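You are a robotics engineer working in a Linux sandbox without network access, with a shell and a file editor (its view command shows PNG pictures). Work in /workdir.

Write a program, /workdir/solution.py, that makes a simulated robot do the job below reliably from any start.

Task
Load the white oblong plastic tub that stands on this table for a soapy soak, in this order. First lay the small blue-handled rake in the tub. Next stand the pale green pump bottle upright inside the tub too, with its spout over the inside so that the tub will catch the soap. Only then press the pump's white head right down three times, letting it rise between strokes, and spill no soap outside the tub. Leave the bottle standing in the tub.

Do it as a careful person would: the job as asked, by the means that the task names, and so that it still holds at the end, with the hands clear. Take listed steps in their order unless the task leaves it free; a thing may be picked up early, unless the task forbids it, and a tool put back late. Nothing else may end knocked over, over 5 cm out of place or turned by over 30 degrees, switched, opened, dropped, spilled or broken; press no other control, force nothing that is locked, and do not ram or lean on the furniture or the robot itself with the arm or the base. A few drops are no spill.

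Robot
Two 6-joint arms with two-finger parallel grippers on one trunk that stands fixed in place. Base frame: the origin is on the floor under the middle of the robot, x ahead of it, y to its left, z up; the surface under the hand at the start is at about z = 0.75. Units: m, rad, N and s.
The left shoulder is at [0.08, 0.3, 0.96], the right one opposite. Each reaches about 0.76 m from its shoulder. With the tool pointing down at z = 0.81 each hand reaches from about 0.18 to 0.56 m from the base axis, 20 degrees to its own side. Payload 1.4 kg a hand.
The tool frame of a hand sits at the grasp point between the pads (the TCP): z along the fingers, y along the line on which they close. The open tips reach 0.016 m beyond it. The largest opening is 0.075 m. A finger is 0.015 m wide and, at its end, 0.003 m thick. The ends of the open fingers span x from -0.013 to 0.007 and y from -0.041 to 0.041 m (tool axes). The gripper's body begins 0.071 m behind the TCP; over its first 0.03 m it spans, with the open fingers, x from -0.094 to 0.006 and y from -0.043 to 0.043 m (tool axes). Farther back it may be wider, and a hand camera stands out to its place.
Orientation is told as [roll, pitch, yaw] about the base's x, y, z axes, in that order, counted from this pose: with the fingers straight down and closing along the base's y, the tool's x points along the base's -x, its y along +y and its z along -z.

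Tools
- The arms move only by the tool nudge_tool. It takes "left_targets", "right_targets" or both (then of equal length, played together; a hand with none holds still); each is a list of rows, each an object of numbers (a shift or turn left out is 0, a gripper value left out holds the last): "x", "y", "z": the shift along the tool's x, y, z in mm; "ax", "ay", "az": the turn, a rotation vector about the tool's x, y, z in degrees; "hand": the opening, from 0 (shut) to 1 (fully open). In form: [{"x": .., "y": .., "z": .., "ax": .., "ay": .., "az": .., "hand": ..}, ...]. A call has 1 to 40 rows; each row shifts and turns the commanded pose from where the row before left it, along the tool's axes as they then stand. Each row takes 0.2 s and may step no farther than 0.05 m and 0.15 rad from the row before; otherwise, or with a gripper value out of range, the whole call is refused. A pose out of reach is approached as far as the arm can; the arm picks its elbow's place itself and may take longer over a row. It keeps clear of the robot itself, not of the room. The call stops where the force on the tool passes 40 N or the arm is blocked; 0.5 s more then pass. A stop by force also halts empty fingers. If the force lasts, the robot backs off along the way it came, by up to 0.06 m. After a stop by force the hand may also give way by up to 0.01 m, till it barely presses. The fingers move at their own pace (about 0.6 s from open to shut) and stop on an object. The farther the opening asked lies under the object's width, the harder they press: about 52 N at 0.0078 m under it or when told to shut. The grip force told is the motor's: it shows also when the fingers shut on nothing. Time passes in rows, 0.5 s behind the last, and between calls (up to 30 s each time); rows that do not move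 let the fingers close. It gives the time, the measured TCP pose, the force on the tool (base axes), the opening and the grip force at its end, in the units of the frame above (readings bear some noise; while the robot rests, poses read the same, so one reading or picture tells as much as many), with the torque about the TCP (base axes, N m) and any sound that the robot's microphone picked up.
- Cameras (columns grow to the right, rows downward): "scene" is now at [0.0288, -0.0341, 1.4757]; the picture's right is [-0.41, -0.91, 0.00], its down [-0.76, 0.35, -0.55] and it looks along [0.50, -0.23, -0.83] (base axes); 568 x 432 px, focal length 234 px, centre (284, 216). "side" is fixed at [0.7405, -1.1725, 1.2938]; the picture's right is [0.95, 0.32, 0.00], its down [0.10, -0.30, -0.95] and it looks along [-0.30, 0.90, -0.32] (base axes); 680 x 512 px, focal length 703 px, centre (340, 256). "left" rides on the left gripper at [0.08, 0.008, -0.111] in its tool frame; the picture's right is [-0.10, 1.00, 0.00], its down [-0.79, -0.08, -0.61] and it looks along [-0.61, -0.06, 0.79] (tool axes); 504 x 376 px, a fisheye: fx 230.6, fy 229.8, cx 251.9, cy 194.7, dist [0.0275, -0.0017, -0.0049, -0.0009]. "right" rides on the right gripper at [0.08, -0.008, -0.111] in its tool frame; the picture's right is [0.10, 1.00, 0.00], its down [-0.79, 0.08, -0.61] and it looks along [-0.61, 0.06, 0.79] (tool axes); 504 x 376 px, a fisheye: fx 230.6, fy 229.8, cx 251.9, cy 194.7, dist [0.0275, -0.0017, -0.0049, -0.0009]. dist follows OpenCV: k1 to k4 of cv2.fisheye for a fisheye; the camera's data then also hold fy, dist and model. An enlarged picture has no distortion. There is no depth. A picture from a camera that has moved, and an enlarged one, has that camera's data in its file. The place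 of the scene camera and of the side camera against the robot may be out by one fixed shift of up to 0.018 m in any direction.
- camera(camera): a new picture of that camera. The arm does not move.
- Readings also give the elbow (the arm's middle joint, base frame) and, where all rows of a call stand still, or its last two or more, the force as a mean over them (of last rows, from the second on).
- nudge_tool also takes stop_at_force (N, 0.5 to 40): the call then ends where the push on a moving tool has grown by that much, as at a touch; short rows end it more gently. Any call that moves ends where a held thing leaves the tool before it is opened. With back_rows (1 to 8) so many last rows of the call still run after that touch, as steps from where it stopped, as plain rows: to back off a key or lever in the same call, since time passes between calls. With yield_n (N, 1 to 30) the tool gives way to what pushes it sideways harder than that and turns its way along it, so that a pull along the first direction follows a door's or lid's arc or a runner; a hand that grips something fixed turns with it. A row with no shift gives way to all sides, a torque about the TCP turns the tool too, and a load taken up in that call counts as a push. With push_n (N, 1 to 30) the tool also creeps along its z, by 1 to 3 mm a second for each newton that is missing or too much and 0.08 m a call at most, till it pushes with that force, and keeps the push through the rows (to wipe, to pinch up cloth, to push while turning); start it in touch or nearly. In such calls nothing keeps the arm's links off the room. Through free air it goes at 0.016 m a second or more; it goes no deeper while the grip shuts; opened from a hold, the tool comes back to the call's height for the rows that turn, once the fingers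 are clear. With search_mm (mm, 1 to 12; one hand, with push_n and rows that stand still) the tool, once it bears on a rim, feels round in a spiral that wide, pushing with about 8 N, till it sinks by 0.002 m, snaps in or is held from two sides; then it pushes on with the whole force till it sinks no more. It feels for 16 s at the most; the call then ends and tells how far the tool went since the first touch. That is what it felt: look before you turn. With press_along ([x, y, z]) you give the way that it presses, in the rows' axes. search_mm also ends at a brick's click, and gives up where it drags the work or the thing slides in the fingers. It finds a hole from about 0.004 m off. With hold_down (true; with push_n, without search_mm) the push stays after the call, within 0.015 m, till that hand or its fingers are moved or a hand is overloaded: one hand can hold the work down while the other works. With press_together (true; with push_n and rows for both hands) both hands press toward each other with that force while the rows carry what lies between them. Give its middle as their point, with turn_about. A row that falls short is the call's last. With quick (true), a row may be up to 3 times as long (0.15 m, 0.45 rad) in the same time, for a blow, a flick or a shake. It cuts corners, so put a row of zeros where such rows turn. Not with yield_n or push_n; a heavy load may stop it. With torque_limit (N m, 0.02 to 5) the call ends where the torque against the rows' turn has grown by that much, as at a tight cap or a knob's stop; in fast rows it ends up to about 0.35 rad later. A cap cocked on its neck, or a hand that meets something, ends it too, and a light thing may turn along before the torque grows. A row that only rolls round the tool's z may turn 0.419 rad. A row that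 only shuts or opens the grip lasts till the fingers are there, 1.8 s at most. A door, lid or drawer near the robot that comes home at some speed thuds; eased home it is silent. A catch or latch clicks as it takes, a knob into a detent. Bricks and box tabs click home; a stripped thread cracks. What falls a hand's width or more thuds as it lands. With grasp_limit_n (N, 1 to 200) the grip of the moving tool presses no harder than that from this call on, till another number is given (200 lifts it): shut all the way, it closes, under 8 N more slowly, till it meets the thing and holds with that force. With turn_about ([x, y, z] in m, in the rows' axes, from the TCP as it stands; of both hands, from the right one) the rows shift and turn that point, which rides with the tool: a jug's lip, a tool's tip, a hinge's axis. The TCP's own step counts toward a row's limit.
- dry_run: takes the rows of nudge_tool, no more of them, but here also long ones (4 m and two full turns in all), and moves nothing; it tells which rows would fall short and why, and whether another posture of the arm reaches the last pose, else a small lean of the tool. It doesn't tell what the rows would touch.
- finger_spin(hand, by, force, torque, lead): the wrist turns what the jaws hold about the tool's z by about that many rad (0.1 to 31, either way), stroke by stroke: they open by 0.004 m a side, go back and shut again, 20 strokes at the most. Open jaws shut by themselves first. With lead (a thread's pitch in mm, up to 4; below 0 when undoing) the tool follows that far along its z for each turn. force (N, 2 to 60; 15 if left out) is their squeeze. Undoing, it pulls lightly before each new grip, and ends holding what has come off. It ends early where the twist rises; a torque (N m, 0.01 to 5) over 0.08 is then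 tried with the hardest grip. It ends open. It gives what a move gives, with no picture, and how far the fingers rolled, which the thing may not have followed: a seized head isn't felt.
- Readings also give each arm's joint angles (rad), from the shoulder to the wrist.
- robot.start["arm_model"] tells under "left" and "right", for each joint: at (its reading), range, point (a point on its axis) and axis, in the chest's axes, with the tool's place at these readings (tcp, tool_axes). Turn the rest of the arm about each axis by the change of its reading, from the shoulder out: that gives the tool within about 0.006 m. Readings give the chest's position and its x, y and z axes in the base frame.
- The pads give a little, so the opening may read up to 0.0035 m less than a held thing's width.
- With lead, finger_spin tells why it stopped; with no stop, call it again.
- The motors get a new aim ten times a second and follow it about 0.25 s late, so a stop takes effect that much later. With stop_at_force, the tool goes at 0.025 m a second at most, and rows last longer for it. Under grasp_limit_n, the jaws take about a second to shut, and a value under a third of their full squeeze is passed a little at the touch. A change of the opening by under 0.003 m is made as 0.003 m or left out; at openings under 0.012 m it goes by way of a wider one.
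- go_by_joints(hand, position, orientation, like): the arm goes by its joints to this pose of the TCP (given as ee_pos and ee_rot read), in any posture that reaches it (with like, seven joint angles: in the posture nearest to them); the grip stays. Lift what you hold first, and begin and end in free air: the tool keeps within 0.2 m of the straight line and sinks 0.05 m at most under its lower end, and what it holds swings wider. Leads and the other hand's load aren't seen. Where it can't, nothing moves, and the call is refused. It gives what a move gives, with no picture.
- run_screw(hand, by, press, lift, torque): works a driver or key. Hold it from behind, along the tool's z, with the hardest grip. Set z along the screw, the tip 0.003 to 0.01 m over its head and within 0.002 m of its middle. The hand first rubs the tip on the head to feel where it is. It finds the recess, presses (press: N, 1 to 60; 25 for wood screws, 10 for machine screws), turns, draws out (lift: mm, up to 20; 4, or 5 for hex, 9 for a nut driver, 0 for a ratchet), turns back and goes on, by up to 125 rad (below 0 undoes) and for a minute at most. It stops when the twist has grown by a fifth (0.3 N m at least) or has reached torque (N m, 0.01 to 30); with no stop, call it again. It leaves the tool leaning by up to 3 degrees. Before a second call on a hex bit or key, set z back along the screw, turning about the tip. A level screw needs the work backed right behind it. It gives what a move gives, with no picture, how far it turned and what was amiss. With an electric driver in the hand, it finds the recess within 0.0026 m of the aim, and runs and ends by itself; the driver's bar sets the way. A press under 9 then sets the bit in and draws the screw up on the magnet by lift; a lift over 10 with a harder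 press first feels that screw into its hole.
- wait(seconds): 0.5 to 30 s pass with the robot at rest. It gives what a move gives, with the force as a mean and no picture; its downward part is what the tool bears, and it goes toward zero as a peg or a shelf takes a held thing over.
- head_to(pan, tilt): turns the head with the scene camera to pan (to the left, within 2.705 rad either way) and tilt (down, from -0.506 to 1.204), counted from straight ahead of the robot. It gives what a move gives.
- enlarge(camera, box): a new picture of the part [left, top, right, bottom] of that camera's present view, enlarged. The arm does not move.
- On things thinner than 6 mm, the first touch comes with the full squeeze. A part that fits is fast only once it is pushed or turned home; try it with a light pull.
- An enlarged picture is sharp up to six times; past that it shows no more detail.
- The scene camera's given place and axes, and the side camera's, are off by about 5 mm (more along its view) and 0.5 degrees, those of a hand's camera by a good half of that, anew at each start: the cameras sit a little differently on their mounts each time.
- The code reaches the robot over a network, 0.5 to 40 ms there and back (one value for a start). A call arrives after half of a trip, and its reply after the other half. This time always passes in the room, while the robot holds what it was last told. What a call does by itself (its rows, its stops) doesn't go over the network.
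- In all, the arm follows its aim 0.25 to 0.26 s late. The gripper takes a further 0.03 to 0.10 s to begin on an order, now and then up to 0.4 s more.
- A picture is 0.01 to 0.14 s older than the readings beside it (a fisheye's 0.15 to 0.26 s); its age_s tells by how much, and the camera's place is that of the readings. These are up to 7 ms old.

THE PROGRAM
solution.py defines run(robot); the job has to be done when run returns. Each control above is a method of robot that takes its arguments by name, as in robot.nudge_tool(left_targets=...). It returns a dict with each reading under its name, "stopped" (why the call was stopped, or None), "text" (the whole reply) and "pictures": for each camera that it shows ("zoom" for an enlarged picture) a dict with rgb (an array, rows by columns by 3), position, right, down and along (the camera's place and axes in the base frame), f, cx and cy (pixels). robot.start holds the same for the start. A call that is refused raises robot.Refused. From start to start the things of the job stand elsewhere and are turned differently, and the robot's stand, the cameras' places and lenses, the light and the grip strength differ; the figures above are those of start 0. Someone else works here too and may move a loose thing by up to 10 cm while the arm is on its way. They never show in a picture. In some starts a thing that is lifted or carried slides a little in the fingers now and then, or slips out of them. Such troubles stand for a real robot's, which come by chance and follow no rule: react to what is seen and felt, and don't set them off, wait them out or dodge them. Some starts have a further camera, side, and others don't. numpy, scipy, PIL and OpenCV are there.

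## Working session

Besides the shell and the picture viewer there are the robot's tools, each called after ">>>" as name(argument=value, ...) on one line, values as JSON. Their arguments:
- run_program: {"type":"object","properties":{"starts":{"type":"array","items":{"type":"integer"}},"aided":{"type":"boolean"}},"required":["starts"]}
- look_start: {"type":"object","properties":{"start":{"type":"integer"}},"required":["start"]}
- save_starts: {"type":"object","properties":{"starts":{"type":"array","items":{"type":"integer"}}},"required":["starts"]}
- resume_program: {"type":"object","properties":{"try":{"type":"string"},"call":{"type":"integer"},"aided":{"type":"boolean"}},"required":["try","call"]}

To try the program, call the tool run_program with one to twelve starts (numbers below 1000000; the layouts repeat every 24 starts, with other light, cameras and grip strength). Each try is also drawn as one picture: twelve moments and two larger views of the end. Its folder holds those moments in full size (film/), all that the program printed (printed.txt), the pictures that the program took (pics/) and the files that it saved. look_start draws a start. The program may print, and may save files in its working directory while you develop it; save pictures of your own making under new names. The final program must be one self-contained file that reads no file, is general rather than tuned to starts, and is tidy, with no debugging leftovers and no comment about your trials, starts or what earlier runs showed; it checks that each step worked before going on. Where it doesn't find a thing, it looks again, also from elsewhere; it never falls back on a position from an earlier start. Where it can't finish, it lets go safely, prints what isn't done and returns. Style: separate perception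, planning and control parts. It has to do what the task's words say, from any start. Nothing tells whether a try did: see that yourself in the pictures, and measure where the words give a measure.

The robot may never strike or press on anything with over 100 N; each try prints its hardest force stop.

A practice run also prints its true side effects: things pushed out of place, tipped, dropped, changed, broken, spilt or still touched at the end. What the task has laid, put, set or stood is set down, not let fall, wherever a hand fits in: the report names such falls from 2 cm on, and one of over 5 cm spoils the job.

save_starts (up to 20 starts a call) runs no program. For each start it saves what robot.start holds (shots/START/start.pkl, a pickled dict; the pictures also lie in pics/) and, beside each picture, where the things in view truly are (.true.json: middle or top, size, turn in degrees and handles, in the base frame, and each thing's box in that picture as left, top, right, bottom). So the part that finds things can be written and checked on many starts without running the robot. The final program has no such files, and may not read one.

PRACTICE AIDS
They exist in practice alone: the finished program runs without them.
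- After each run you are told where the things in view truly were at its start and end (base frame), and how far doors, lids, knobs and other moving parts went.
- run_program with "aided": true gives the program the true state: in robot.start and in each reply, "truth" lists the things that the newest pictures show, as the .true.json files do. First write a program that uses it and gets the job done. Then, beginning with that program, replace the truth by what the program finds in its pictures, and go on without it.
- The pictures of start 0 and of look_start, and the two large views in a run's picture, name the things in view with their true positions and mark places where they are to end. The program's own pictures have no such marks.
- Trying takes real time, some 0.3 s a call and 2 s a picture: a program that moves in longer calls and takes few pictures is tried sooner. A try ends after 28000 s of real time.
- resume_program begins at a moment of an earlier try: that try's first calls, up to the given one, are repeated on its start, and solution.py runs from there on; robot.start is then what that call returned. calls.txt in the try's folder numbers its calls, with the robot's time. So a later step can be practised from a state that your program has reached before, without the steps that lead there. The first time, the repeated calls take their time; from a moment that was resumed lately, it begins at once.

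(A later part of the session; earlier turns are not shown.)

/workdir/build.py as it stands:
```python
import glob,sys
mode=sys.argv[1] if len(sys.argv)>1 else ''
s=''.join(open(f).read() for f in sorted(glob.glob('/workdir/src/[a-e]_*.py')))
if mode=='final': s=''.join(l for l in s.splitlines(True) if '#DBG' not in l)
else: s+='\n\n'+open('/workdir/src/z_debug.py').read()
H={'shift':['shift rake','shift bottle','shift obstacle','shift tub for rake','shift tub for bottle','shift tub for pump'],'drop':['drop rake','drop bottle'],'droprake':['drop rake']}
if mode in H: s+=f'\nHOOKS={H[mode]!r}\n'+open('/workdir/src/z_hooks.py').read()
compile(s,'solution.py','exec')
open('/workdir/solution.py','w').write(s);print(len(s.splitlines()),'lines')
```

```bash
cd /workdir && cat src/c_planning.py src/d_control.py
```

```text
# ======================================================================================
# Planning
# ======================================================================================

SHAPES = {"tub": Tub, "rake": Rake, "bottle": Bottle}
HAND_OVER_COST = 2.0
LIFT = 0.04
OVER_RIM = Tub.HEIGHT + 0.025


def shortfall(value, least, enough):
    """A cost: 0 where the value is enough, 1 at the least that will do, and infinite below."""
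    return np.where(value < least, np.inf, np.clip((enough - value) / (enough - least), 0, 1) ** 2)


def margins(arm, tool):
    """The spare reach, the room to the joints' limits, and the distance from the shoulder."""
    spare, angles, _, _ = arm.solve(tool)
    room = np.minimum(angles - Arm.LIMITS[:, 0], Arm.LIMITS[:, 1] - angles).min(-1)
    return spare, room, np.linalg.norm((tool.pos - arm.base)[..., :2], axis=-1)


def strain(arm, tool):
    spare, room, radius = margins(arm, tool)
    return shortfall(spare, 0.008, 0.045) + shortfall(room, 0.06, 0.3) + shortfall(radius, 0.2, 0.25)


class Obstacles:
    """The things of a scene, but for those that are left out, and the robot's beam."""

    def __init__(self, scene, *left_out):
        self.bodies = [(SHAPES[name], pose) for name, pose in scene.items() if name not in left_out]
        self.bodies.append((Beam, Pose()))

    def clearance(self, poses, probes, arm=None):
        """For each pose, the least distance to an obstacle from the balls it carries, or the arm."""
        points, radii = poses.place(probes[:, :3]), probes[:, 3]
        if arm is not None:
            points = np.concatenate([points, arm.motors(poses)], -2)
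            radii = np.append(radii, np.full(3, Arm.MOTOR_RADIUS))
        radii = np.broadcast_to(radii, points.shape[:-1])
        distance = np.full(radii.shape, 0.05)
        for shape, pose in self.bodies:
            low = points[..., 2] - radii < pose.pos[2] + shape.HEIGHT + 0.05
            if shape is Beam:
                low &= points[..., 0] < 0.25
            distance[low] = np.minimum(distance[low],
                                       shape.distance(pose.local(points[low])) - radii[low])
        return distance.min(-1)


@dataclass
class Handling:
    """How a thing is gripped. Grasps are tool poses in its frame; backs lead away from them."""
    name: str
    width: float
    opening: float
    release: float
    weight: float
    grasps: Pose
    backs: np.ndarray
    costs: np.ndarray

    @property
    def shape(self):
        return SHAPES[self.name]


def rake_handling():
    """Across the middle of the handle, from straight above."""
    heading, lean = grid([0, np.pi], np.radians([-20, -10, 0, 10, 20, 30]))
    rot = tool_turn(heading, lean)
    tips = (rot @ np.insert(Hand.BLADE[:2], 1, 0, axis=1).T)[:, 2].min(1)
    grasps = Pose(np.multiply.outer(0.0015 - tips, UP) - Hand.TIP * rot[:, :, 2] * [1, 1, 0], rot)
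    return Handling("rake", 2 * Rake.HALF[1], 0.05, 0.036, 0.2, grasps,
                    np.tile(0.085 * UP, (len(lean), 1)), np.square(lean / 0.42))


def bottle_handling():
    """By the collar, with the spout running out between the fingers."""
    heading, lean = grid(np.radians([-10, 0, 10, 150, 160, 170, 180, 190, 200, 210]),
                         np.radians([0, 10, 20, 28, 35]))
    grasps = Pose(0.129 * UP, tool_turn(heading, lean)) @ Pose([0.005, 0.0, 0.0])

    def clearance(gap, distance):
        probes = Hand.probes(gap)
        return (distance(grasps.place(probes[:, :3])) - probes[:, 3]).min(-1)

    costs = (shortfall(clearance(Hand.OPENING, Bottle.distance), 0.001, 0.005) / 2
             + shortfall(clearance(2 * Bottle.NECK, Bottle.spout_distance), -0.001, 0.006)
             + np.square(lean / 0.7) + 2 * np.square(np.sin(heading)))
    keep = np.isfinite(costs)
    return Handling("bottle", 2 * Bottle.NECK, Hand.OPENING, 0.065, 3.0, grasps[keep],
                    -0.08 * grasps.rot[keep, :, 2], costs[keep])


def grasp_cost(arm, handling, grasp, back, places, lifts, gap, obstacles):
    """What it costs to take the thing from each place, or to leave it there, in this grasp."""
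    tool, standoff = places @ grasp, places @ grasp.shifted(back)
    cost = np.maximum.reduce([strain(arm, pose) for pose in
                              (tool, standoff, tool.shifted(np.multiply.outer(lifts, UP)))])
    within = np.isfinite(cost)
    probes = Hand.probes(gap)
    tallest = max(shape.HEIGHT for shape, _ in obstacles.bodies[:-1])
    probes = probes[(grasp.place(probes[:, :3])[:, 2] < tallest + 0.02) | (probes[:, 3] > 0)]
    clearance = np.minimum(obstacles.clearance(tool[within], probes, arm),
                           obstacles.clearance(standoff[within], probes, arm))
    cost[within] += 2 * shortfall(clearance, 0.004, 0.02)
    return cost


def press_poses(arm, bottles):
    """For each bottle, tool poses that put the lowest corner of the fingertips on the pump."""
    tops = (bottles @ Pose(Bottle.TOP * UP)).pos
    bearing = np.arctan2(*(tops - arm.base)[:, 1::-1].T)
    leans = np.radians([11, 16, 22, 30, 38])
    rot = tool_turn(bearing[:, None], leans)
    tools = Pose(tops[:, None], rot) @ Pose([-Hand.BLADE[0, 0], 0.0, -Hand.TIP])
    cost = np.maximum(strain(arm, tools), strain(arm, tools.shifted(0.03 * UP)))
    return tools, cost + np.square((leans - leans[0]) / 0.3)


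def room_in_tub(shape, local):
    return -box_distance(local.place(shape.FOOTPRINT)[..., :2], Tub.FLOOR_HALF, 0.012).max(-1)


def nozzle_inside(local):
    return Tub.inside(local.place(Bottle.NOZZLE[None]))[..., 0]


def tub_places(shape, tub):
    """Places on the tub's floor, with their costs."""
    x, y, yaw = grid(np.linspace(-0.096, 0.096, 17), np.linspace(-0.04, 0.04, 7),
                     np.radians(np.arange(0, 360, 12)))
    local = Pose.level(x, y, Tub.FLOOR, yaw)
    cost = shortfall(room_in_tub(shape, local), 0.008, 0.02)
    if shape is Bottle:
        cost += 2 * shortfall(nozzle_inside(local), 0.032, 0.06)
    keep = np.isfinite(cost)
    return tub @ local[keep], cost[keep]


def table_places(handling, scene, table):
    """Bare places on the table, at which a thing may change hands or grasps, with their costs."""
    x, y, yaw = grid(np.arange(0.27, 0.5, 0.025), np.arange(-0.3, 0.31, 0.03),
                     np.radians(np.arange(0, 360, 20)))
    places = Pose.level(x, y, TABLE_Z, yaw)
    cost = shortfall(table.room_at(places.place(handling.shape.FOOTPRINT)).min(-1), 0.008, 0.05)
    clearance = Obstacles(scene, handling.name).clearance(places, at_height(handling.shape.PROBES, 0))
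    cost += shortfall(clearance, 0.015, 0.05)
    keep = np.isfinite(cost) & (Tub.inside(scene["tub"].local(places.pos)) < 0)
    return places[keep], cost[keep]


def apart_cost(rakes, bottles):
    """For each pair of places (rake, bottle), the cost of their nearness."""
    points = rakes.place(Rake.FOOTPRINT)
    gaps = [box_distance(bottles[k].local(points)[..., :2], Bottle.HALF[:2], Bottle.CORNER).min(-1)
            for k in range(len(bottles))]
    return shortfall(np.reshape(gaps, (len(bottles), len(rakes))).T, 0.008, 0.025)


def bottle_goals(scene, arms):
    places, cost = tub_places(Bottle, scene["tub"])
    return places, cost + 2 * np.min([press_poses(arm, places)[1].min(-1) for arm in arms], 0)


def goals_for(name, scene, arms):
    """Where in the tub the thing may go. The rake leaves the bottle a good place."""
    bottles, bottle_cost = bottle_goals(scene, arms)
    if name == "bottle":
        return bottles, bottle_cost + apart_cost(scene["rake"][None], bottles)[0]
    rakes, rake_cost = tub_places(Rake, scene["tub"])
    if lies_in(scene["tub"], scene["bottle"].pos):
        return rakes, rake_cost + apart_cost(rakes, scene["bottle"][None])[:, 0]
    handling, obstacles = bottle_handling(), Obstacles(scene, "rake", "bottle")
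    bottle_cost += np.min([
        cost + grasp_cost(arm, handling, handling.grasps[k], handling.backs[k], bottles, OVER_RIM,
                          handling.release, obstacles)
        for arm in arms for k, cost in enumerate(handling.costs)], 0)
    good = np.argsort(bottle_cost)[:240:3]
    return rakes, rake_cost + (apart_cost(rakes, bottles[good]) + bottle_cost[good]).min(1)


class Transfer:
    """The cheapest way of a thing into the tub, if need be by way of places on the table."""

    def __init__(self, handling, scene, table, arms):
        self.handling, self.arms = handling, arms
        self.obstacles = Obstacles(scene, handling.name)
        goals, goal_cost = goals_for(handling.name, scene, arms)
        keep = np.isfinite(goal_cost)
        stops, stop_cost = table_places(handling, scene, table)
        self.places = Pose.joined(goals[keep], stops)
        on_table = np.arange(len(self.places)) >= keep.sum()
        self.lifts = np.where(on_table, LIFT, OVER_RIM)
        costs = self._grasp_costs(self.places, self.lifts, handling.release)
        self.remaining = np.concatenate([goal_cost[keep], np.full(len(stops), np.inf)])
        for _ in range(2):
            onward = (costs + self.remaining).min(-1, keepdims=True, initial=np.inf)
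            self.remaining[on_table] = (HAND_OVER_COST + stop_cost
                                        + (costs[..., on_table] + onward).min((0, 1)))
        self.onward = (costs + self.remaining).min(-1, initial=np.inf)

    def _grasp_costs(self, places, lifts, gap):
        handling = self.handling
        return np.array([[cost / 2 + grasp_cost(arm, handling, handling.grasps[k], handling.backs[k],
                                                places, lifts, gap, self.obstacles)
                          for k, cost in enumerate(handling.costs)] for arm in self.arms])

    def best_grasp(self, thing, gap):
        """The cost, the arm's number and the grasp's number."""
        cost = self._grasp_costs(thing[None], LIFT, gap)[..., 0] + self.onward
        arm, grasp = np.unravel_index(cost.argmin(), cost.shape)
        return cost[arm, grasp], arm, grasp

    def best_places(self, arm, grasp, back):
        """For a thing that is held, the places and the lifts over them, from the best one on."""
        cost = self.remaining + grasp_cost(arm, self.handling, grasp, back, self.places, self.lifts,
                                           self.handling.release, self.obstacles)
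        order = np.argsort(cost)[:np.isfinite(cost).sum()]
        return self.places[order], self.lifts[order]


def route(arm, start, end, probes, obstacles):
    """Tool poses from start to end: up, round the shoulder, and down. None if there is no way."""
    first, last = arm.polar(start), arm.polar(end)
    rise, pull_first, pull_last = grid([0.0, 0.03, 0.06, 0.1, 0.15], *[[0.0, 0.04, 0.09, 0.16]] * 2)
    corners = np.tile([first, first, last, last], (len(rise), 1, 1))
    corners[:, 1:3, 2] = max(first[2], last[2]) + rise[:, None]
    corners[:, 1:3, 1] -= np.stack([pull_first, pull_last], -1)
    ways = arm.from_polar(np.concatenate([np.linspace(corners[:, k], corners[:, k + 1], count, axis=1)
                                          for k, count in enumerate((9, 26, 9))], 1))
    length = ways[:, 1:].distance(ways[:, :-1]).sum(1)
    cost = 3 * length
    for value, least, enough in zip(margins(arm, ways), (0.004, 0.03, 0.19), (0.02, 0.15, 0.24)):
        at_ends = np.minimum(value[:, 0], value[:, -1])
        cost += shortfall(value.min(1), np.minimum(least, at_ends - least / 2), enough) / 2
    within = np.isfinite(cost)
    if not within.any():
        return None
    ways, cost = ways[within], cost[within]
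    clearance = obstacles.clearance(ways, probes, arm)
    wanted = np.minimum.reduce([np.full(clearance.shape, 0.04),
                                clearance[:, :1] + 0.15 * ways.distance(start),
                                clearance[:, -1:] + 0.15 * ways.distance(end)])
    cost += 60 * (wanted - clearance).max(1)
    cost[(clearance < np.minimum(wanted / 2, wanted - 0.003)).any(1)] = np.inf
    return ways[cost.argmin()] if np.isfinite(cost.min()) else None


def first_leg(way, longest):
    """The part of a way up to the next look, which comes at the latest shortly before its end."""
    gone = np.concatenate([[0], np.cumsum(way[1:].distance(way[:-1]))])
    if gone[-1] < 0.18:
        return way
    return way[:np.searchsorted(gone, min(longest, gone[-1] - 0.11)) + 1]


def aside(arm, thing, grasp):
    """Tool poses that hold a thing over the arm's own end of the table."""
    tool = Pose([*thing.pos[:2], TABLE_Z + OVER_RIM], thing.rot) @ grasp
    values = np.tile(arm.polar(tool), (4, 1))
    values[:, 0], values[:, 1] = 0.5 * arm.sign, [0.40, 0.37, 0.43, 0.34]
    return arm.from_polar(values)


def lookouts(arm):
    """Tool poses from which the hand's camera sees the table from above."""
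    return arm.from_polar(np.array([[bearing * arm.sign, 0.37, 0.97, 0.0, 0.0, -0.15, 0.0]
                                    for bearing in (0.1, -0.35, -0.75)]))


# ======================================================================================
# Control
# ======================================================================================

class Upset(Exception):
    """Things are not as planned. The job goes on from a new survey."""


class Stuck(Exception):
    """The job cannot be finished."""


class Rig:
    """The robot and its newest readings."""

    def __init__(self, robot):
        self.robot, self.readings = robot, dict(robot.start)

    def call(self, control, **arguments):
        try:
            reply = getattr(self.robot, control)(**arguments)
        except self.robot.Refused as refusal:
            raise Upset(f"{control} was refused: {refusal}") from None
        self.readings.update(reply)
        trace("call", control, arguments, reply)  #DBG
        return reply

    def wait(self, seconds):
        self.call("wait", seconds=seconds)

    def picture(self, camera):
        return View(self.call("camera", camera=camera)["pictures"][camera])


class Head:
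    """The head camera, whose frame is that of the map."""

    def __init__(self, rig):
        self.rig, self.pan, self.whole, self.raised = rig, None, None, 0.0

    def _corrected(self, view):
        return view.seen_from(view.pose.shifted(self.raised * UP))

    def face(self, pan):
        if pan != self.pan:
            self.rig.call("head_to", pan=pan, tilt=1.05)
            self.rig.wait(0.5)
            self.pan = pan

    def look(self):
        self.whole = self._corrected(self.rig.picture("scene"))
        return self.whole

    def zoom(self, point, radius):
        """An enlarged view of what lies within this distance of a point."""
        size = np.array(self.whole.grey.shape[::-1])
        half = np.minimum(radius / self.whole.pixel_size(point) * np.array([4 / 3, 1]), size / 2 - 2)
        centre = np.clip(self.whole.project(point), half + 1, size - half - 1)
        box = [int(v) for v in (*(centre - half), *(centre + half))]
        reply = self.rig.call("enlarge", camera="scene", box=box)
        return self._corrected(View(reply["pictures"]["zoom"]))


class Limb:
    """One arm with its gripper and camera. Poses are in the frame of the map."""
    BRISK, GENTLE, CREEP = 0.03, 0.015, 0.005

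    def __init__(self, rig, side):
        self.rig, self.side, self.arm = rig, side, Arm(side)
        self.aim, self.weight, self.doubt = self.read, 0.0, 0.03
        self.rest = Pose([0.28, 0.52 * self.arm.sign, 0.98], tool_turn(0.8 * self.arm.sign, 0.2))

    def _reading(self, name):
        return self.rig.readings[f"{self.side}_{name}"]

    @property
    def read(self):
        rot = Rotation.from_euler("xyz", self._reading("ee_rot")).as_matrix() @ FINGERS_DOWN
        return Pose(self._reading("ee_pos"), rot)

    @property
    def tool(self):
        return self.arm.as_true(self.read)

    @property
    def gap(self):
        return self._reading("finger_gap")

    @property
    def force(self):
        return np.array(self._reading("wrist_force"))

    def _send(self, rows, **options):
        for first in range(0, len(rows), 40):
            reply = self.rig.call("nudge_tool", **{f"{self.side}_targets": rows[first:first + 40]},
                                  **options)
            if reply["stopped"]:
                self.aim = self.read
                raise Upset(f"the {self.side} arm was stopped: {reply['stopped']}")

    def _command(self, aims, step, **options):
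        """Leads the commanded pose through the aims in even steps."""
        aims = Pose.joined(self.aim[None], aims)
        progress = np.concatenate([[0], np.cumsum(np.maximum.reduce([
            aims[1:].distance(aims[:-1]) / step, aims[1:].angle(aims[:-1]) / min(0.13, 6 * step),
            np.full(len(aims) - 1, 1e-6)]))])
        at = np.interp(np.linspace(0, progress[-1], int(np.ceil(progress[-1])) + 1), progress,
                       np.arange(len(aims)))
        index = np.minimum(at.astype(int), len(aims) - 2)
        poses = [aims[k].towards(aims[k + 1], share) for k, share in zip(index, at - index)]
        twists = [twist_between(a, b) * np.repeat([1000, 180 / np.pi], 3)
                  for a, b in zip(poses, poses[1:])]
        self.aim = aims[-1]
        self._send([dict(zip(("x", "y", "z", "ax", "ay", "az"), map(float, twist)))
                    for twist in (*twists, np.zeros(6))], **options)

    def straight(self, target, step=GENTLE, push=0.0, **options):
        """Goes to the target, and pushes down there with that force."""
        self._command(self.arm.braced(target, push - self.weight)[None], step, **options)

    def settle(self, target, tolerance=0.0025, **options):
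        """Goes to the target. The joints' friction stops them short, so the rest is added."""
        self.straight(target, **options)
        for _ in range(3):
            tool = self.tool
            if tool.distance(target) < tolerance and tool.angle(target) < 8 * tolerance:
                break
            self._command((self.aim @ tool.inverse() @ target)[None], self.GENTLE)

    def _check_aim(self):
        """In free air the tool rests near its aim. Where it doesn't, the robot has changed the aim."""
        resting = self.arm.braced(self.tool, -self.weight)
        if self.aim.distance(resting) > 0.014 or self.aim.angle(resting) > 0.055:
            note("  resync", (1000 * (self.aim.pos - resting.pos)).round(1), np.degrees(self.aim.angle(resting)).round(1))  #DBG
            self.aim = resting

    def follow(self, way, step=BRISK):
        self._check_aim()
        self._command(self.arm.braced(way[1:], -self.weight), step)

    def feel_down(self, target):
        """Sinks along the upright through the target till something bears the tool, and eases off."""
        height, aside, least_lag = self.tool.pos[2], np.zeros(3), np.inf
        while height > target.pos[2] - 0.035:
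            height -= np.clip((height - target.pos[2]) / 2, 0.005, 0.02)
            self.straight(Pose([*target.pos[:2], height], target.rot).shifted(aside), self.CREEP)
            miss, lag = target.pos - self.tool.pos, self.tool.pos[2] - height
            least_lag = min(least_lag, lag)
            note("    sink", (1000 * miss).round(1), round(1000 * lag, 1), self.force)  #DBG
            if lag - least_lag > (0.007 if miss[2] > -0.008 else 0.016):
                self._command(self.aim.shifted((lag - least_lag) * UP)[None], self.CREEP)
                break
            if lag - least_lag < 0.004:
                aside += 0.6 * miss * [1, 1, 0]

    def press(self, top, stroke):
        """Touches a button's top and pushes harder till it goes no deeper. Returns its travel."""
        self.straight(top, self.CREEP, 2.0)
        touch, travel = self.tool.pos[2], 0.0
        note("touch", (1000 * (self.tool.pos - top.pos)).round(1), self.force)  #DBG
        with contextlib.suppress(Upset):  # The robot itself may end a push that goes no deeper.
            for push in (15.0, 20.0, 23.0):
                self.straight(top.shifted(-stroke * UP), self.CREEP, push)
                note("press", push, (1000 * (self.tool.pos - top.pos)).round(1), self.force)  #DBG
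                if self.tool.distance(top) > stroke + 0.022:
                    return 0.0
                before, travel = travel, touch - self.tool.pos[2]
                if travel - before < 0.003:
                    break
        return travel

    def set_gap(self, gap):
        self._send([{"hand": float(gap / Hand.OPENING)}, {"x": 0.0}])

    def look(self, table, *hidden):
        """A view of the hand's camera, and whether it has found itself and calibrated the arm."""
        self._check_aim()
        view = self.rig.picture(self.side)
        view.hide_hand(self.read, self.gap)
        mount = self.read.inverse() @ view.pose
        camera = table.locate(view.seen_from(self.tool @ mount).without(*hidden), self.doubt)
        if camera is not None:
            self.arm.calibrate(self.read, camera @ mount.inverse())
            self.doubt = 0.02
        note("look", self.side, camera is not None, getattr(table, "debug", None), "tool", show(self.tool))  #DBG
        note("  error", (1000 * self.arm.error.pos).round(1), np.degrees(turn_vector(self.arm.error.rot)).round(1))  #DBG
        return view.seen_from(self.tool @ mount), camera is not None
```

```bash
cd /workdir && cat src/z_hooks.py src/z_debug.py; cat an.py nt.sh
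```

```text
# test hooks (development only)
_RNG = [None]; _DONE = set()
def _chance(key, p):
    if key in _DONE: return False
    _DONE.add(key)
    return key in HOOKS and _RNG[0].random() < p
def _shift(job, name):
    scene = job.scene; known = scene[name]
    for _ in range(200):
        a, r = _RNG[0].uniform(0, 2 * np.pi), _RNG[0].uniform(0.04, 0.1)
        new = Pose.level(known.pos[0] + r * np.cos(a), known.pos[1] + r * np.sin(a), known.pos[2], known.yaw + _RNG[0].uniform(-0.5, 0.5))
        pts = at_height(rounded_outline(Tub.HALF, 0.02, 0.01)[0], 0.01) if name == "tub" else SHAPES[name].PROBES
        inside = [n for n in ("rake", "bottle") if job.world.in_tub(n)] if name == "tub" else []
        ok = Obstacles(scene, name, *inside).clearance(new[None], at_height(pts, 0))[0] > 0.03
        ok &= new.place(pts)[:, 0].min() > 0.27 and new.pos[0] < 0.54 and abs(new.pos[1]) < 0.32
        ok &= name == "tub" or not lies_in(scene["tub"], new.pos)
        if ok:
            note("HOOK shift", name, show(known), "->", show(new))
            if name == "tub": job.world._put_tub(new)
            else: scene[name] = new
            return
_init, _move, _deliver, _pump, _follow = Job.__init__, Job.move, Job.deliver, Job.pump, Job.follow
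def __init__(self, robot):
    _RNG[0] = np.random.default_rng(int(np.sum(robot.start["pictures"]["scene"]["rgb"].astype(int))))
    _init(self, robot)
def move(self, name):
    if self.load is None:
        if _chance("shift " + name, 0.6): _shift(self, name)
        elif name == "rake" and _chance("shift obstacle", 0.6): _shift(self, "bottle")
        elif _chance("shift tub for " + name, 0.35): _shift(self, "tub")
    _move(self, name)
def pump(self):
    if _chance("shift tub for pump", 0.3): _shift(self, "tub")
    _pump(self)
def follow(self, limb, way):
    if self.loaded(limb) and len(way) > 6 and _chance("drop " + self.load.name, 0.8):
        k = int(_RNG[0].uniform(0.2, 1.0) * len(way))
        _follow(self, limb, way[:max(k, 2)])
        note("HOOK drop", self.load.name, show(self.load.pose))
        limb.set_gap(0.05); limb.set_gap(0.0)
        raise Upset("dropped")
    _follow(self, limb, way)
Job.__init__, Job.move, Job.pump, Job.follow = __init__, move, pump, follow
import pickle, time
_LOG = []; _TXT = open("notes.txt", "w"); _NOW = [0.0, 0]
def show(p):
    return f"({p.pos[0]:.4f},{p.pos[1]:.4f},{p.pos[2]:.4f} y{np.degrees(p.yaw):.1f} t{np.degrees(p.tilt):.1f})"
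def note(*a):
    print(f"[{_NOW[1]} {_NOW[0]:.1f}]", *a, file=_TXT, flush=True)
def trace(_, control, arguments, reply):
    _NOW[0] = reply.get("time_s", _NOW[0]); _NOW[1] += 1
    _LOG.append(dict(kind="call", n=_NOW[1], control=control, arguments=arguments, reply={k: v for k, v in reply.items() if k != "pictures"}))
    if reply.get("stopped"): note("STOPPED", reply["stopped"], reply["text"][:400])
    if "sound" in reply.get("text", "").lower() or "heard" in reply.get("text", "").lower(): note("SOUND", [l for l in reply["text"].split("\n") if "sound" in l.lower() or "heard" in l.lower()])
    for t in reply.get("truth") or []:
        if t["name"] in ("brush-cleaning rake", "refill pump bottle", "soaking tub") and "centre" in t and control == "camera":
            note("      truth", t["name"][-6:], t["centre"], t.get("yaw"), t.get("tilt"), t.get("foot_top_z"))
        if t["name"] == "refill bottle's pump" and control == "camera" and abs(t.get("now", 0)) > 0.0005:
            note("      truth pump", t.get("now"))
def keep(tag, view, fit):
    v = {k: x for k, x in vars(view).items() if k not in ("rgb", "grey", "usable", "pose")}
    _LOG.append(dict(kind="fit", n=_NOW[1], tag=tag, view=v, cam=(np.array(view.pose.pos), np.array(view.pose.rot)), rgb=np.clip(view.rgb, 0, 255).astype(np.uint8), usable=view.usable > 0,
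                     pose=None if fit is None else (np.array(fit.pose.pos), np.array(fit.pose.rot)), edges=None if fit is None else vars(fit.edges)))
def dump():
    pickle.dump(_LOG, open("log.pkl", "wb"))
import sys,glob,re,pickle,os,numpy as np
for d in sorted(sum([glob.glob(f'runs/{a}*') for a in sys.argv[1:]],[]),key=lambda d:(d[:8],int(d.split('start')[1]))):
    N=open(d+'/notes.txt').read().replace('np.float64','').replace('np.int64','').split('\n')
    t=lambda l:l[:l.index(']')+1]
    plans=[l.split()[3][0]+'LR'[int(l.split()[5])]+str(round(180-float(l.split(' t')[-1][:-1]))) for l in N if '] plan' in l]
    loc=[l for l in N if '] look' in l]; bad=[t(l) for l in loc if 'False' in l]
    ref={}
    for l in N:
        m=re.search(r'refit (\w+) \(.*?\) ([\d.]+) (\d+)',l)
        if m: ref[m[1][0]]=min(ref.get(m[1][0],9),float(m[2]))
    held=[(float(m[1]),[float(x) for x in m[2].split(',')]) for l in N for m in [re.search(r"held \('.*?', \(([\d.]+)\), \d+, array\(\[(.*?)\]",l)] if m]
    pr=[[float(x) for x in re.search(r'press \S+ \[(.*?)\]',l)[1].split()] for l in N if '] press' in l]
    print(d[5:],' '.join(plans),'| unloc',len(bad),'/',len(loc),'| minshare',ref,'held',min([h[0] for h in held],default=None),'maxshift',max([round(np.linalg.norm(h[1][:3])) for h in held],default=None),
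      '| press',len(pr),(np.round(np.mean(pr,0)).tolist() if pr else ''),'pump',[l.split()[-1] for l in N if 'truth pump' in l],'| sought',sum('sought' in l for l in N),'resync',sum('resync' in l for l in N),'t',t(N[-2]))
    for l in N:
        if any(k in l for k in('HOOK','UPSET','STOPPED','SOUND','held None','search')) or ('missing' in l and 'missing []' not in l and 'bottle' in l.split('missing')[-1]): print('     ',re.sub(r'survey \{.*\}','',l)[:150].replace('\n',' '))
#!/bin/bash
# compact notes: truth lines only when changed; $3 = extra regex to drop
awk -v drop="${3:-    other}" '/truth/{k=$4 $5; v=$0; sub(/^[^]]*\] +/,"",v); if(last[k]==v) next; last[k]=v} /  error/{next} $0~drop{next} {gsub(/np.int64|np.float64|array/,""); gsub(/  +/," "); print}' "$1/notes.txt" | cut -c1-${2:-190}
```

```bash
cd /workdir && python build.py droprake
```

```text
1929 lines
```

>>> run_program(starts=[2,7,13,18,21,23], aided=true)

```text
start 2: the program ran to its end; ended at 249 s after 200 calls; force stops 0; side effects: none; picture: runs/017_start2/film.png
truly, at the start (base frame, m): brush-cleaning rake middle [0.421, 0.188, 0.757], turned -179.0 degrees; soaking tub top [0.466, -0.207, 0.753], turned -116.0 degrees; refill pump bottle middle [0.444, 0.052, 0.813], turned 166.0 degrees; refill bottle's pump middle [0.447, 0.063, 0.909], slid to -0.0 (shut 0.0, open 0.013); soaking tub middle [0.466, -0.207, 0.787], turned -116.0 degrees; sponge middle [0.6, 0.4, 0.766]; old toothbrush middle [0.61, 0.165, 0.758], turned -10.0 degrees; lilac hairbrush middle [0.656, 0.31, 0.764], turned 3.0 degrees; top left table drawer middle [0.456, 0.436, 0.619], slid to 0.0 (shut 0.0, open 0.344); top right table drawer middle [0.456, -0.444, 0.619], slid to 0.0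 (shut 0.0, open 0.344); mint hairbrush middle [0.726, -0.348, 0.764], turned 6.0 degrees; plastic cup middle [0.755, 0.4, 0.8], turned -90.0 degrees; flat hair tangle middle [0.767, -0.345, 0.782]; centre table drawer middle [0.456, -0.005, 0.618], slid to 0.0 (shut 0.0, open 0.344); pink hairbrush middle [0.729, -0.468, 0.764], turned -5.0 degrees; hair dryer plug middle [0.628, 0.625, 0.791], turned -90.0 degrees
truly, at the end (base frame, m): brush-cleaning rake middle [0.487, -0.171, 0.76], turned 63.0 degrees; soaking tub top [0.466, -0.207, 0.753], turned -116.0 degrees; refill pump bottle middle [0.433, -0.275, 0.817], turned 152.0 degrees; refill bottle's pump middle [0.438, -0.265, 0.913], slid to -0.0 (shut 0.0, open 0.013); top right table drawer middle [0.456, -0.444, 0.619], slid to 0.0 (shut 0.0, open 0.344); soaking tub middle [0.466, -0.207, 0.787], turned -116.0 degrees; sponge middle [0.6, 0.4, 0.766]; top left table drawer middle [0.456, 0.436, 0.619], slid to 0.0 (shut 0.0, open 0.344); hair dryer plug middle [0.628, 0.625, 0.791], turned -90.0 degrees
truly, parts that move: refill bottle's pump slides from 0 (shut) to 13 (open) mm: -0 at the start, -0 to 13 on the way, -0 at the end; top left table drawer slides from 0 (shut) to 344 (open) mm: 0 at the start, 0 to 0 on the way, 0 at the end; top right table drawer slides from 0 (shut) to 344 (open) mm: 0 at the start, 0 to 0 on the way, 0 at the end; centre table drawer slides from 0 (shut) to 344 (open) mm: 0 at the start, 0 to 0 on the way, 0 at the end; middle left table drawer slides from 0 (shut) to 344 (open) mm: 0 at the start, 0 to 0 on the way, 0 at the end; middle right table drawer slides from 0 (shut) to 344 (open) mm: 0 at the start, 0 to 0 on the way, 0 at the end
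Looking again: dropped.
Looking again: the rake has slipped out of the fingers.
Done: rake and bottle are in the tub, and the pump was pressed three times.

start 7: the program ran to its end; ended at 287 s after 235 calls; force stops 0; side effects: none; picture: runs/017_start7/film.png
truly, at the start (base frame, m): brush-cleaning rake middle [0.402, 0.214, 0.757], turned -49.0 degrees; soaking tub top [0.495, -0.188, 0.753], turned 7.0 degrees; refill pump bottle middle [0.485, 0.032, 0.813], turned -150.0 degrees; refill bottle's pump middle [0.479, 0.042, 0.909], slid to -0.0 (shut 0.0, open 0.013); soaking tub middle [0.495, -0.188, 0.787], turned 7.0 degrees; sponge middle [0.65, 0.4, 0.766]; old toothbrush middle [0.66, 0.165, 0.758], turned -10.0 degrees; top left table drawer middle [0.506, 0.436, 0.619], slid to 0.0 (shut 0.0, open 0.344); top right table drawer middle [0.506, -0.444, 0.619], slid to 0.0 (shut 0.0, open 0.344); lilac hairbrush middle [0.706, 0.31, 0.764], turned 3.0 degrees; centre table drawer middle [0.506, -0.005, 0.618], slid to 0.0 (shut 0.0, open 0.344); mint hairbrush middle [0.776, -0.348, 0.764], turned 6.0 degrees; plastic cup middle [0.805, 0.4, 0.8], turned -90.0 degrees; flat hair tangle middle [0.817, -0.345, 0.782]; hair dryer plug middle [0.678, 0.625, 0.791], turned -90.0 degrees; pink hairbrush middle [0.779, -0.468, 0.764], turned -5.0 degrees
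truly, at the end (base frame, m): brush-cleaning rake middle [0.527, -0.185, 0.761], turned -172.0 degrees; soaking tub top [0.495, -0.188, 0.753], turned 7.0 degrees; refill pump bottle middle [0.414, -0.2, 0.817], turned 97.0 degrees; refill bottle's pump middle [0.425, -0.199, 0.913], slid to -0.0 (shut 0.0, open 0.013); top left table drawer middle [0.506, 0.436, 0.619], slid to 0.0 (shut 0.0, open 0.344); top right table drawer middle [0.506, -0.444, 0.619], slid to 0.0 (shut 0.0, open 0.344); sponge middle [0.65, 0.4, 0.766]
truly, parts that move: refill bottle's pump slides from 0 (shut) to 13 (open) mm: -0 at the start, -0 to 13 on the way, -0 at the end; top left table drawer slides from 0 (shut) to 344 (open) mm: 0 at the start, 0 to 0 on the way, 0 at the end; top right table drawer slides from 0 (shut) to 344 (open) mm: 0 at the start, 0 to 0 on the way, 0 at the end; centre table drawer slides from 0 (shut) to 344 (open) mm: 0 at the start, 0 to 0 on the way, 0 at the end; middle left table drawer slides from 0 (shut) to 344 (open) mm: 0 at the start, 0 to 0 on the way, 0 at the end; middle right table drawer slides from 0 (shut) to 344 (open) mm: 0 at the start, 0 to 0 on the way, 0 at the end
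Looking again: dropped.
Looking again: the rake has slipped out of the fingers.
Done: rake and bottle are in the tub, and the pump was pressed three times.

start 13: the program ran to its end; ended at 203 s after 159 calls; force stops 0; side effects: none; picture: runs/017_start13/film.png
truly, at the start (base frame, m): brush-cleaning rake middle [0.31, 0.135, 0.757], turned 77.0 degrees; soaking tub top [0.397, -0.119, 0.753], turned 134.0 degrees; refill pump bottle middle [0.407, 0.169, 0.813], turned -28.0 degrees; refill bottle's pump middle [0.402, 0.159, 0.909], slid to -0.0 (shut 0.0, open 0.013); old toothbrush middle [0.56, 0.215, 0.758], turned -10.0 degrees; soaking tub middle [0.397, -0.119, 0.787], turned 134.0 degrees; sponge middle [0.55, 0.45, 0.766]; lilac hairbrush middle [0.606, 0.36, 0.764], turned 3.0 degrees; top right table drawer middle [0.406, -0.394, 0.619], slid to 0.0 (shut 0.0, open 0.344); mint hairbrush middle [0.676, -0.298, 0.764], turned 6.0 degrees; top left table drawer middle [0.406, 0.486, 0.619], slid to 0.0 (shut 0.0, open 0.344); flat hair tangle middle [0.717, -0.295, 0.782]; pink hairbrush middle [0.679, -0.418, 0.764], turned -5.0 degrees; plastic cup middle [0.705, 0.45, 0.8], turned -90.0 degrees; long hair tangle middle [0.724, -0.417, 0.782]; centre table drawer middle [0.406, 0.045, 0.618], slid to 0.0 (shut 0.0, open 0.344)
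truly, at the end (base frame, m): brush-cleaning rake middle [0.427, -0.148, 0.761], turned -45.0 degrees; soaking tub top [0.397, -0.119, 0.753], turned 134.0 degrees; refill pump bottle middle [0.348, -0.064, 0.817], turned 32.0 degrees; refill bottle's pump middle [0.354, -0.073, 0.913], slid to -0.0 (shut 0.0, open 0.013); sponge middle [0.55, 0.45, 0.766]; top left table drawer middle [0.406, 0.486, 0.619], slid to 0.0 (shut 0.0, open 0.344); hair dryer plug middle [0.578, 0.675, 0.791], turned -90.0 degrees; top right table drawer middle [0.406, -0.394, 0.619], slid to 0.0 (shut 0.0, open 0.344); lilac hairbrush middle [0.606, 0.36, 0.764], turned 3.0 degrees; old toothbrush middle [0.56, 0.215, 0.758], turned -10.0 degrees
truly, parts that move: refill bottle's pump slides from 0 (shut) to 13 (open) mm: -0 at the start, -0 to 13 on the way, -0 at the end; top right table drawer slides from 0 (shut) to 344 (open) mm: 0 at the start, 0 to 0 on the way, 0 at the end; top left table drawer slides from 0 (shut) to 344 (open) mm: 0 at the start, 0 to 0 on the way, 0 at the end; centre table drawer slides from 0 (shut) to 344 (open) mm: 0 at the start, 0 to 0 on the way, 0 at the end; middle right table drawer slides from 0 (shut) to 344 (open) mm: 0 at the start, 0 to 0 on the way, 0 at the end
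Looking again: dropped.
Looking again: the rake has slipped out of the fingers.
Done: rake and bottle are in the tub, and the pump was pressed three times.

start 18: the program ran to its end; ended at 243 s after 194 calls; force stops 0; side effects: none; picture: runs/017_start18/film.png
truly, at the start (base frame, m): brush-cleaning rake middle [0.345, 0.174, 0.757], turned 105.0 degrees; soaking tub top [0.412, -0.158, 0.753], turned 27.0 degrees; refill pump bottle middle [0.417, 0.028, 0.813], turned 35.0 degrees; refill bottle's pump middle [0.423, 0.019, 0.909], slid to -0.0 (shut 0.0, open 0.013); soaking tub middle [0.412, -0.158, 0.787], turned 27.0 degrees; sponge middle [0.55, 0.4, 0.766]; old toothbrush middle [0.56, 0.165, 0.758], turned -10.0 degrees; lilac hairbrush middle [0.606, 0.31, 0.764], turned 3.0 degrees; top left table drawer middle [0.406, 0.436, 0.619], slid to 0.0 (shut 0.0, open 0.344); top right table drawer middle [0.406, -0.444, 0.619], slid to 0.0 (shut 0.0, open 0.344); mint hairbrush middle [0.676, -0.348, 0.764], turned 6.0 degrees; plastic cup middle [0.705, 0.4, 0.8], turned -90.0 degrees; flat hair tangle middle [0.717, -0.345, 0.782]; pink hairbrush middle [0.679, -0.468, 0.764], turned -5.0 degrees; round hair tangle middle [0.756, -0.338, 0.782]; hair dryer plug middle [0.578, 0.625, 0.791], turned -90.0 degrees
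truly, at the end (base frame, m): brush-cleaning rake middle [0.442, -0.132, 0.761], turned 40.0 degrees; soaking tub top [0.409, -0.154, 0.753], turned 27.0 degrees; refill pump bottle middle [0.343, -0.189, 0.817], turned 117.0 degrees; refill bottle's pump middle [0.353, -0.184, 0.913], slid to -0.0 (shut 0.0, open 0.013); sponge middle [0.55, 0.4, 0.766]; hair dryer plug middle [0.578, 0.625, 0.791], turned -90.0 degrees; top right table drawer middle [0.406, -0.444, 0.619], slid to 0.0 (shut 0.0, open 0.344); top left table drawer middle [0.406, 0.436, 0.619], slid to 0.0 (shut 0.0, open 0.344); soaking tub middle [0.409, -0.154, 0.787], turned 27.0 degrees; spray bottle trigger middle [0.703, 0.645, 0.975], turned to -0.0 degrees (shut 0.0, open 20.0)
truly, parts that move: refill bottle's pump slides from 0 (shut) to 13 (open) mm: -0 at the start, -0 to 13 on the way, -0 at the end; top left table drawer slides from 0 (shut) to 344 (open) mm: 0 at the start, 0 to 0 on the way, 0 at the end; top right table drawer slides from 0 (shut) to 344 (open) mm: 0 at the start, 0 to 0 on the way, 0 at the end; spray bottle trigger turns from 0 (shut) to 20 (open) degrees: -0 at the start, -0 to -0 on the way, -0 at the end; centre table drawer slides from 0 (shut) to 344 (open) mm: 0 at the start, 0 to 0 on the way, 0 at the end; middle left table drawer slides from 0 (shut) to 344 (open) mm: 0 at the start, 0 to 0 on the way, 0 at the end
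Looking again: dropped.
Looking again: the rake has slipped out of the fingers.
Done: rake and bottle are in the tub, and the pump was pressed three times.

start 21: the program ran to its end; ended at 209 s after 161 calls; force stops 0; side effects: none; picture: runs/017_start21/film.png
truly, at the start (base frame, m): brush-cleaning rake middle [0.312, 0.169, 0.757], turned -96.0 degrees; soaking tub top [0.442, -0.122, 0.753], turned 142.0 degrees; refill pump bottle middle [0.401, 0.089, 0.813], turned 95.0 degrees; refill bottle's pump middle [0.412, 0.09, 0.909], slid to -0.0 (shut 0.0, open 0.013); soaking tub middle [0.442, -0.122, 0.787], turned 142.0 degrees; old toothbrush middle [0.61, 0.215, 0.758], turned -10.0 degrees; sponge middle [0.6, 0.45, 0.766]; top right table drawer middle [0.456, -0.394, 0.619], slid to 0.0 (shut 0.0, open 0.344); lilac hairbrush middle [0.656, 0.36, 0.764], turned 3.0 degrees; top left table drawer middle [0.456, 0.486, 0.619], slid to 0.0 (shut 0.0, open 0.344); mint hairbrush middle [0.726, -0.298, 0.764], turned 6.0 degrees; centre table drawer middle [0.456, 0.045, 0.618], slid to 0.0 (shut 0.0, open 0.344); flat hair tangle middle [0.767, -0.295, 0.782]; pink hairbrush middle [0.729, -0.418, 0.764], turned -5.0 degrees; plastic cup middle [0.755, 0.45, 0.8], turned -90.0 degrees; long hair tangle middle [0.774, -0.417, 0.782]
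truly, at the end (base frame, m): brush-cleaning rake middle [0.478, -0.157, 0.761], turned -49.0 degrees; refill pump bottle middle [0.384, -0.077, 0.817], turned 64.0 degrees; refill bottle's pump middle [0.394, -0.081, 0.913], slid to -0.0 (shut 0.0, open 0.013); sponge middle [0.6, 0.45, 0.766]; top left table drawer middle [0.456, 0.486, 0.619], slid to 0.0 (shut 0.0, open 0.344); top right table drawer middle [0.456, -0.394, 0.619], slid to 0.0 (shut 0.0, open 0.344); hair dryer plug middle [0.628, 0.675, 0.791], turned -90.0 degrees
truly, parts that move: refill bottle's pump slides from 0 (shut) to 13 (open) mm: -0 at the start, -0 to 13 on the way, -0 at the end; top right table drawer slides from 0 (shut) to 344 (open) mm: 0 at the start, 0 to 0 on the way, 0 at the end; top left table drawer slides from 0 (shut) to 344 (open) mm: 0 at the start, 0 to 0 on the way, 0 at the end; centre table drawer slides from 0 (shut) to 344 (open) mm: 0 at the start, 0 to 0 on the way, 0 at the end; middle right table drawer slides from 0 (shut) to 344 (open) mm: 0 at the start, 0 to 0 on the way, 0 at the end
Looking again: dropped.
Looking again: the rake has slipped out of the fingers.
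Done: rake and bottle are in the tub, and the pump was pressed three times.

start 23: the program ran to its end; ended at 172 s after 132 calls; force stops 0; side effects: none; picture: runs/017_start23/film.png
truly, at the start (base frame, m): brush-cleaning rake middle [0.44, 0.26, 0.757], turned 2.0 degrees; soaking tub top [0.436, -0.067, 0.753], turned -1.0 degrees; refill pump bottle middle [0.433, 0.119, 0.813], turned 118.0 degrees; refill bottle's pump middle [0.443, 0.124, 0.909], slid to -0.0 (shut 0.0, open 0.013); sponge middle [0.6, 0.4, 0.766]; soaking tub middle [0.436, -0.067, 0.787], turned -1.0 degrees; old toothbrush middle [0.61, 0.165, 0.758], turned -10.0 degrees; lilac hairbrush middle [0.656, 0.31, 0.764], turned 3.0 degrees; top left table drawer middle [0.456, 0.436, 0.619], slid to 0.0 (shut 0.0, open 0.344); top right table drawer middle [0.456, -0.444, 0.619], slid to 0.0 (shut 0.0, open 0.344); mint hairbrush middle [0.726, -0.348, 0.764], turned 6.0 degrees; plastic cup middle [0.755, 0.4, 0.8], turned -90.0 degrees; flat hair tangle middle [0.767, -0.345, 0.782]; centre table drawer middle [0.456, -0.005, 0.618], slid to 0.0 (shut 0.0, open 0.344); pink hairbrush middle [0.729, -0.468, 0.764], turned -5.0 degrees; hair dryer plug middle [0.628, 0.625, 0.791], turned -90.0 degrees
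truly, at the end (base frame, m): brush-cleaning rake middle [0.465, -0.076, 0.761], turned -25.0 degrees; refill pump bottle middle [0.348, -0.05, 0.817], turned 91.0 degrees; refill bottle's pump middle [0.359, -0.05, 0.913], slid to -0.0 (shut 0.0, open 0.013); top right table drawer middle [0.456, -0.444, 0.619], slid to 0.0 (shut 0.0, open 0.344); sponge middle [0.6, 0.4, 0.766]; hair dryer plug middle [0.628, 0.625, 0.791], turned -90.0 degrees; top left table drawer middle [0.456, 0.436, 0.619], slid to 0.0 (shut 0.0, open 0.344)
truly, parts that move: refill bottle's pump slides from 0 (shut) to 13 (open) mm: -0 at the start, -0 to 13 on the way, -0 at the end; top left table drawer slides from 0 (shut) to 344 (open) mm: 0 at the start, 0 to 0 on the way, 0 at the end; top right table drawer slides from 0 (shut) to 344 (open) mm: 0 at the start, 0 to 0 on the way, 0 at the end; centre table drawer slides from 0 (shut) to 344 (open) mm: 0 at the start, 0 to 0 on the way, 0 at the end; middle left table drawer slides from 0 (shut) to 344 (open) mm: 0 at the start, 0 to 0 on the way, 0 at the end
Done: rake and bottle are in the tub, and the pump was pressed three times.
```

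```bash
cd /workdir && python an.py 017 && python build.py drop
```

```text
017_start2 rL0 rL0 rR10 bR28 | unloc 1 / 34 | minshare {'r': 0.89, 't': 0.88, 'b': 0.83} held 0.91 maxshift 5 | press 6 [1.0, -0.0, -11.0] pump ['0.013', '0.013', '0.013'] | sought 0 resync 0 t [200 247.3]
      [27 36.4] HOOK drop rake (0.3091,0.2032,0.8218 y165.0 t1.7)
      [29 38.8] UPSET dropped
      [30 39.8] UPSET the rake has slipped out of the fingers
017_start7 rL0 rL0 rR20 bL20 bR28 | unloc 0 / 40 | minshare {'r': 0.87, 't': 0.9, 'b': 0.9} held 0.95 maxshift 6 | press 6 [-4.0, -2.0, -20.0] pump ['0.013', '0.013', '0.013'] | sought 0 resync 0 t [235 285.4]
      [27 33.1] HOOK drop rake (0.3612,0.2528,0.7880 y-49.1 t1.0)
      [29 35.6] UPSET dropped
      [30 36.6] UPSET the rake has slipped out of the fingers
017_start13 rL10 rR10 bL20 | unloc 0 / 27 | minshare {'r': 0.88, 't': 0.88, 'b': 0.88} held 0.97 maxshift 5 | press 6 [-2.0, -0.0, -14.0] pump ['0.013', '0.013', '0.013'] | sought 1 resync 0 t [159 200.8]
      [27 36.2] HOOK drop rake (0.2770,0.1295,0.8792 y79.1 t2.8)
      [28 37.3] SOUND ['heard: thud']
      [29 38.4] UPSET dropped
      [30 39.4] UPSET the rake has slipped out of the fingers
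017_start18 rL10 rR20 bL10 bR10 | unloc 0 / 32 | minshare {'r': 0.89, 't': 0.94, 'b': 0.89} held 0.91 maxshift 7 | press 6 [-1.0, -0.0, -13.0] pump ['0.013', '0.013', '0.013'] | sought 0 resync 0 t [194 241.2]
      [27 36.3] HOOK drop rake (0.3004,0.1549,0.8195 y105.5 t1.7)
      [29 38.8] UPSET dropped
      [30 39.8] UPSET the rake has slipped out of the fingers
017_start21 rL20 rR10 bR28 | unloc 0 / 26 | minshare {'r': 0.89, 't': 0.98, 'b': 0.96} held 0.94 maxshift 6 | press 6 [-1.0, -1.0, -12.0] pump ['0.013', '0.013', '0.013'] | sought 0 resync 0 t [161 206.4]
      [26 36.6] HOOK drop rake (0.3183,0.1260,0.9119 y-76.0 t1.6)
      [27 37.7] SOUND ['heard: thud']
      [28 39.1] UPSET dropped
      [29 40.1] UPSET the rake has slipped out of the fingers
017_start23 rL20 bL20 | unloc 0 / 23 | minshare {'r': 0.93, 't': 0.96, 'b': 0.84} held 0.99 maxshift 6 | press 6 [-1.0, -1.0, -15.0] pump ['0.013', '0.013', '0.013'] | sought 0 resync 0 t [132 170.2]
1929 lines
```

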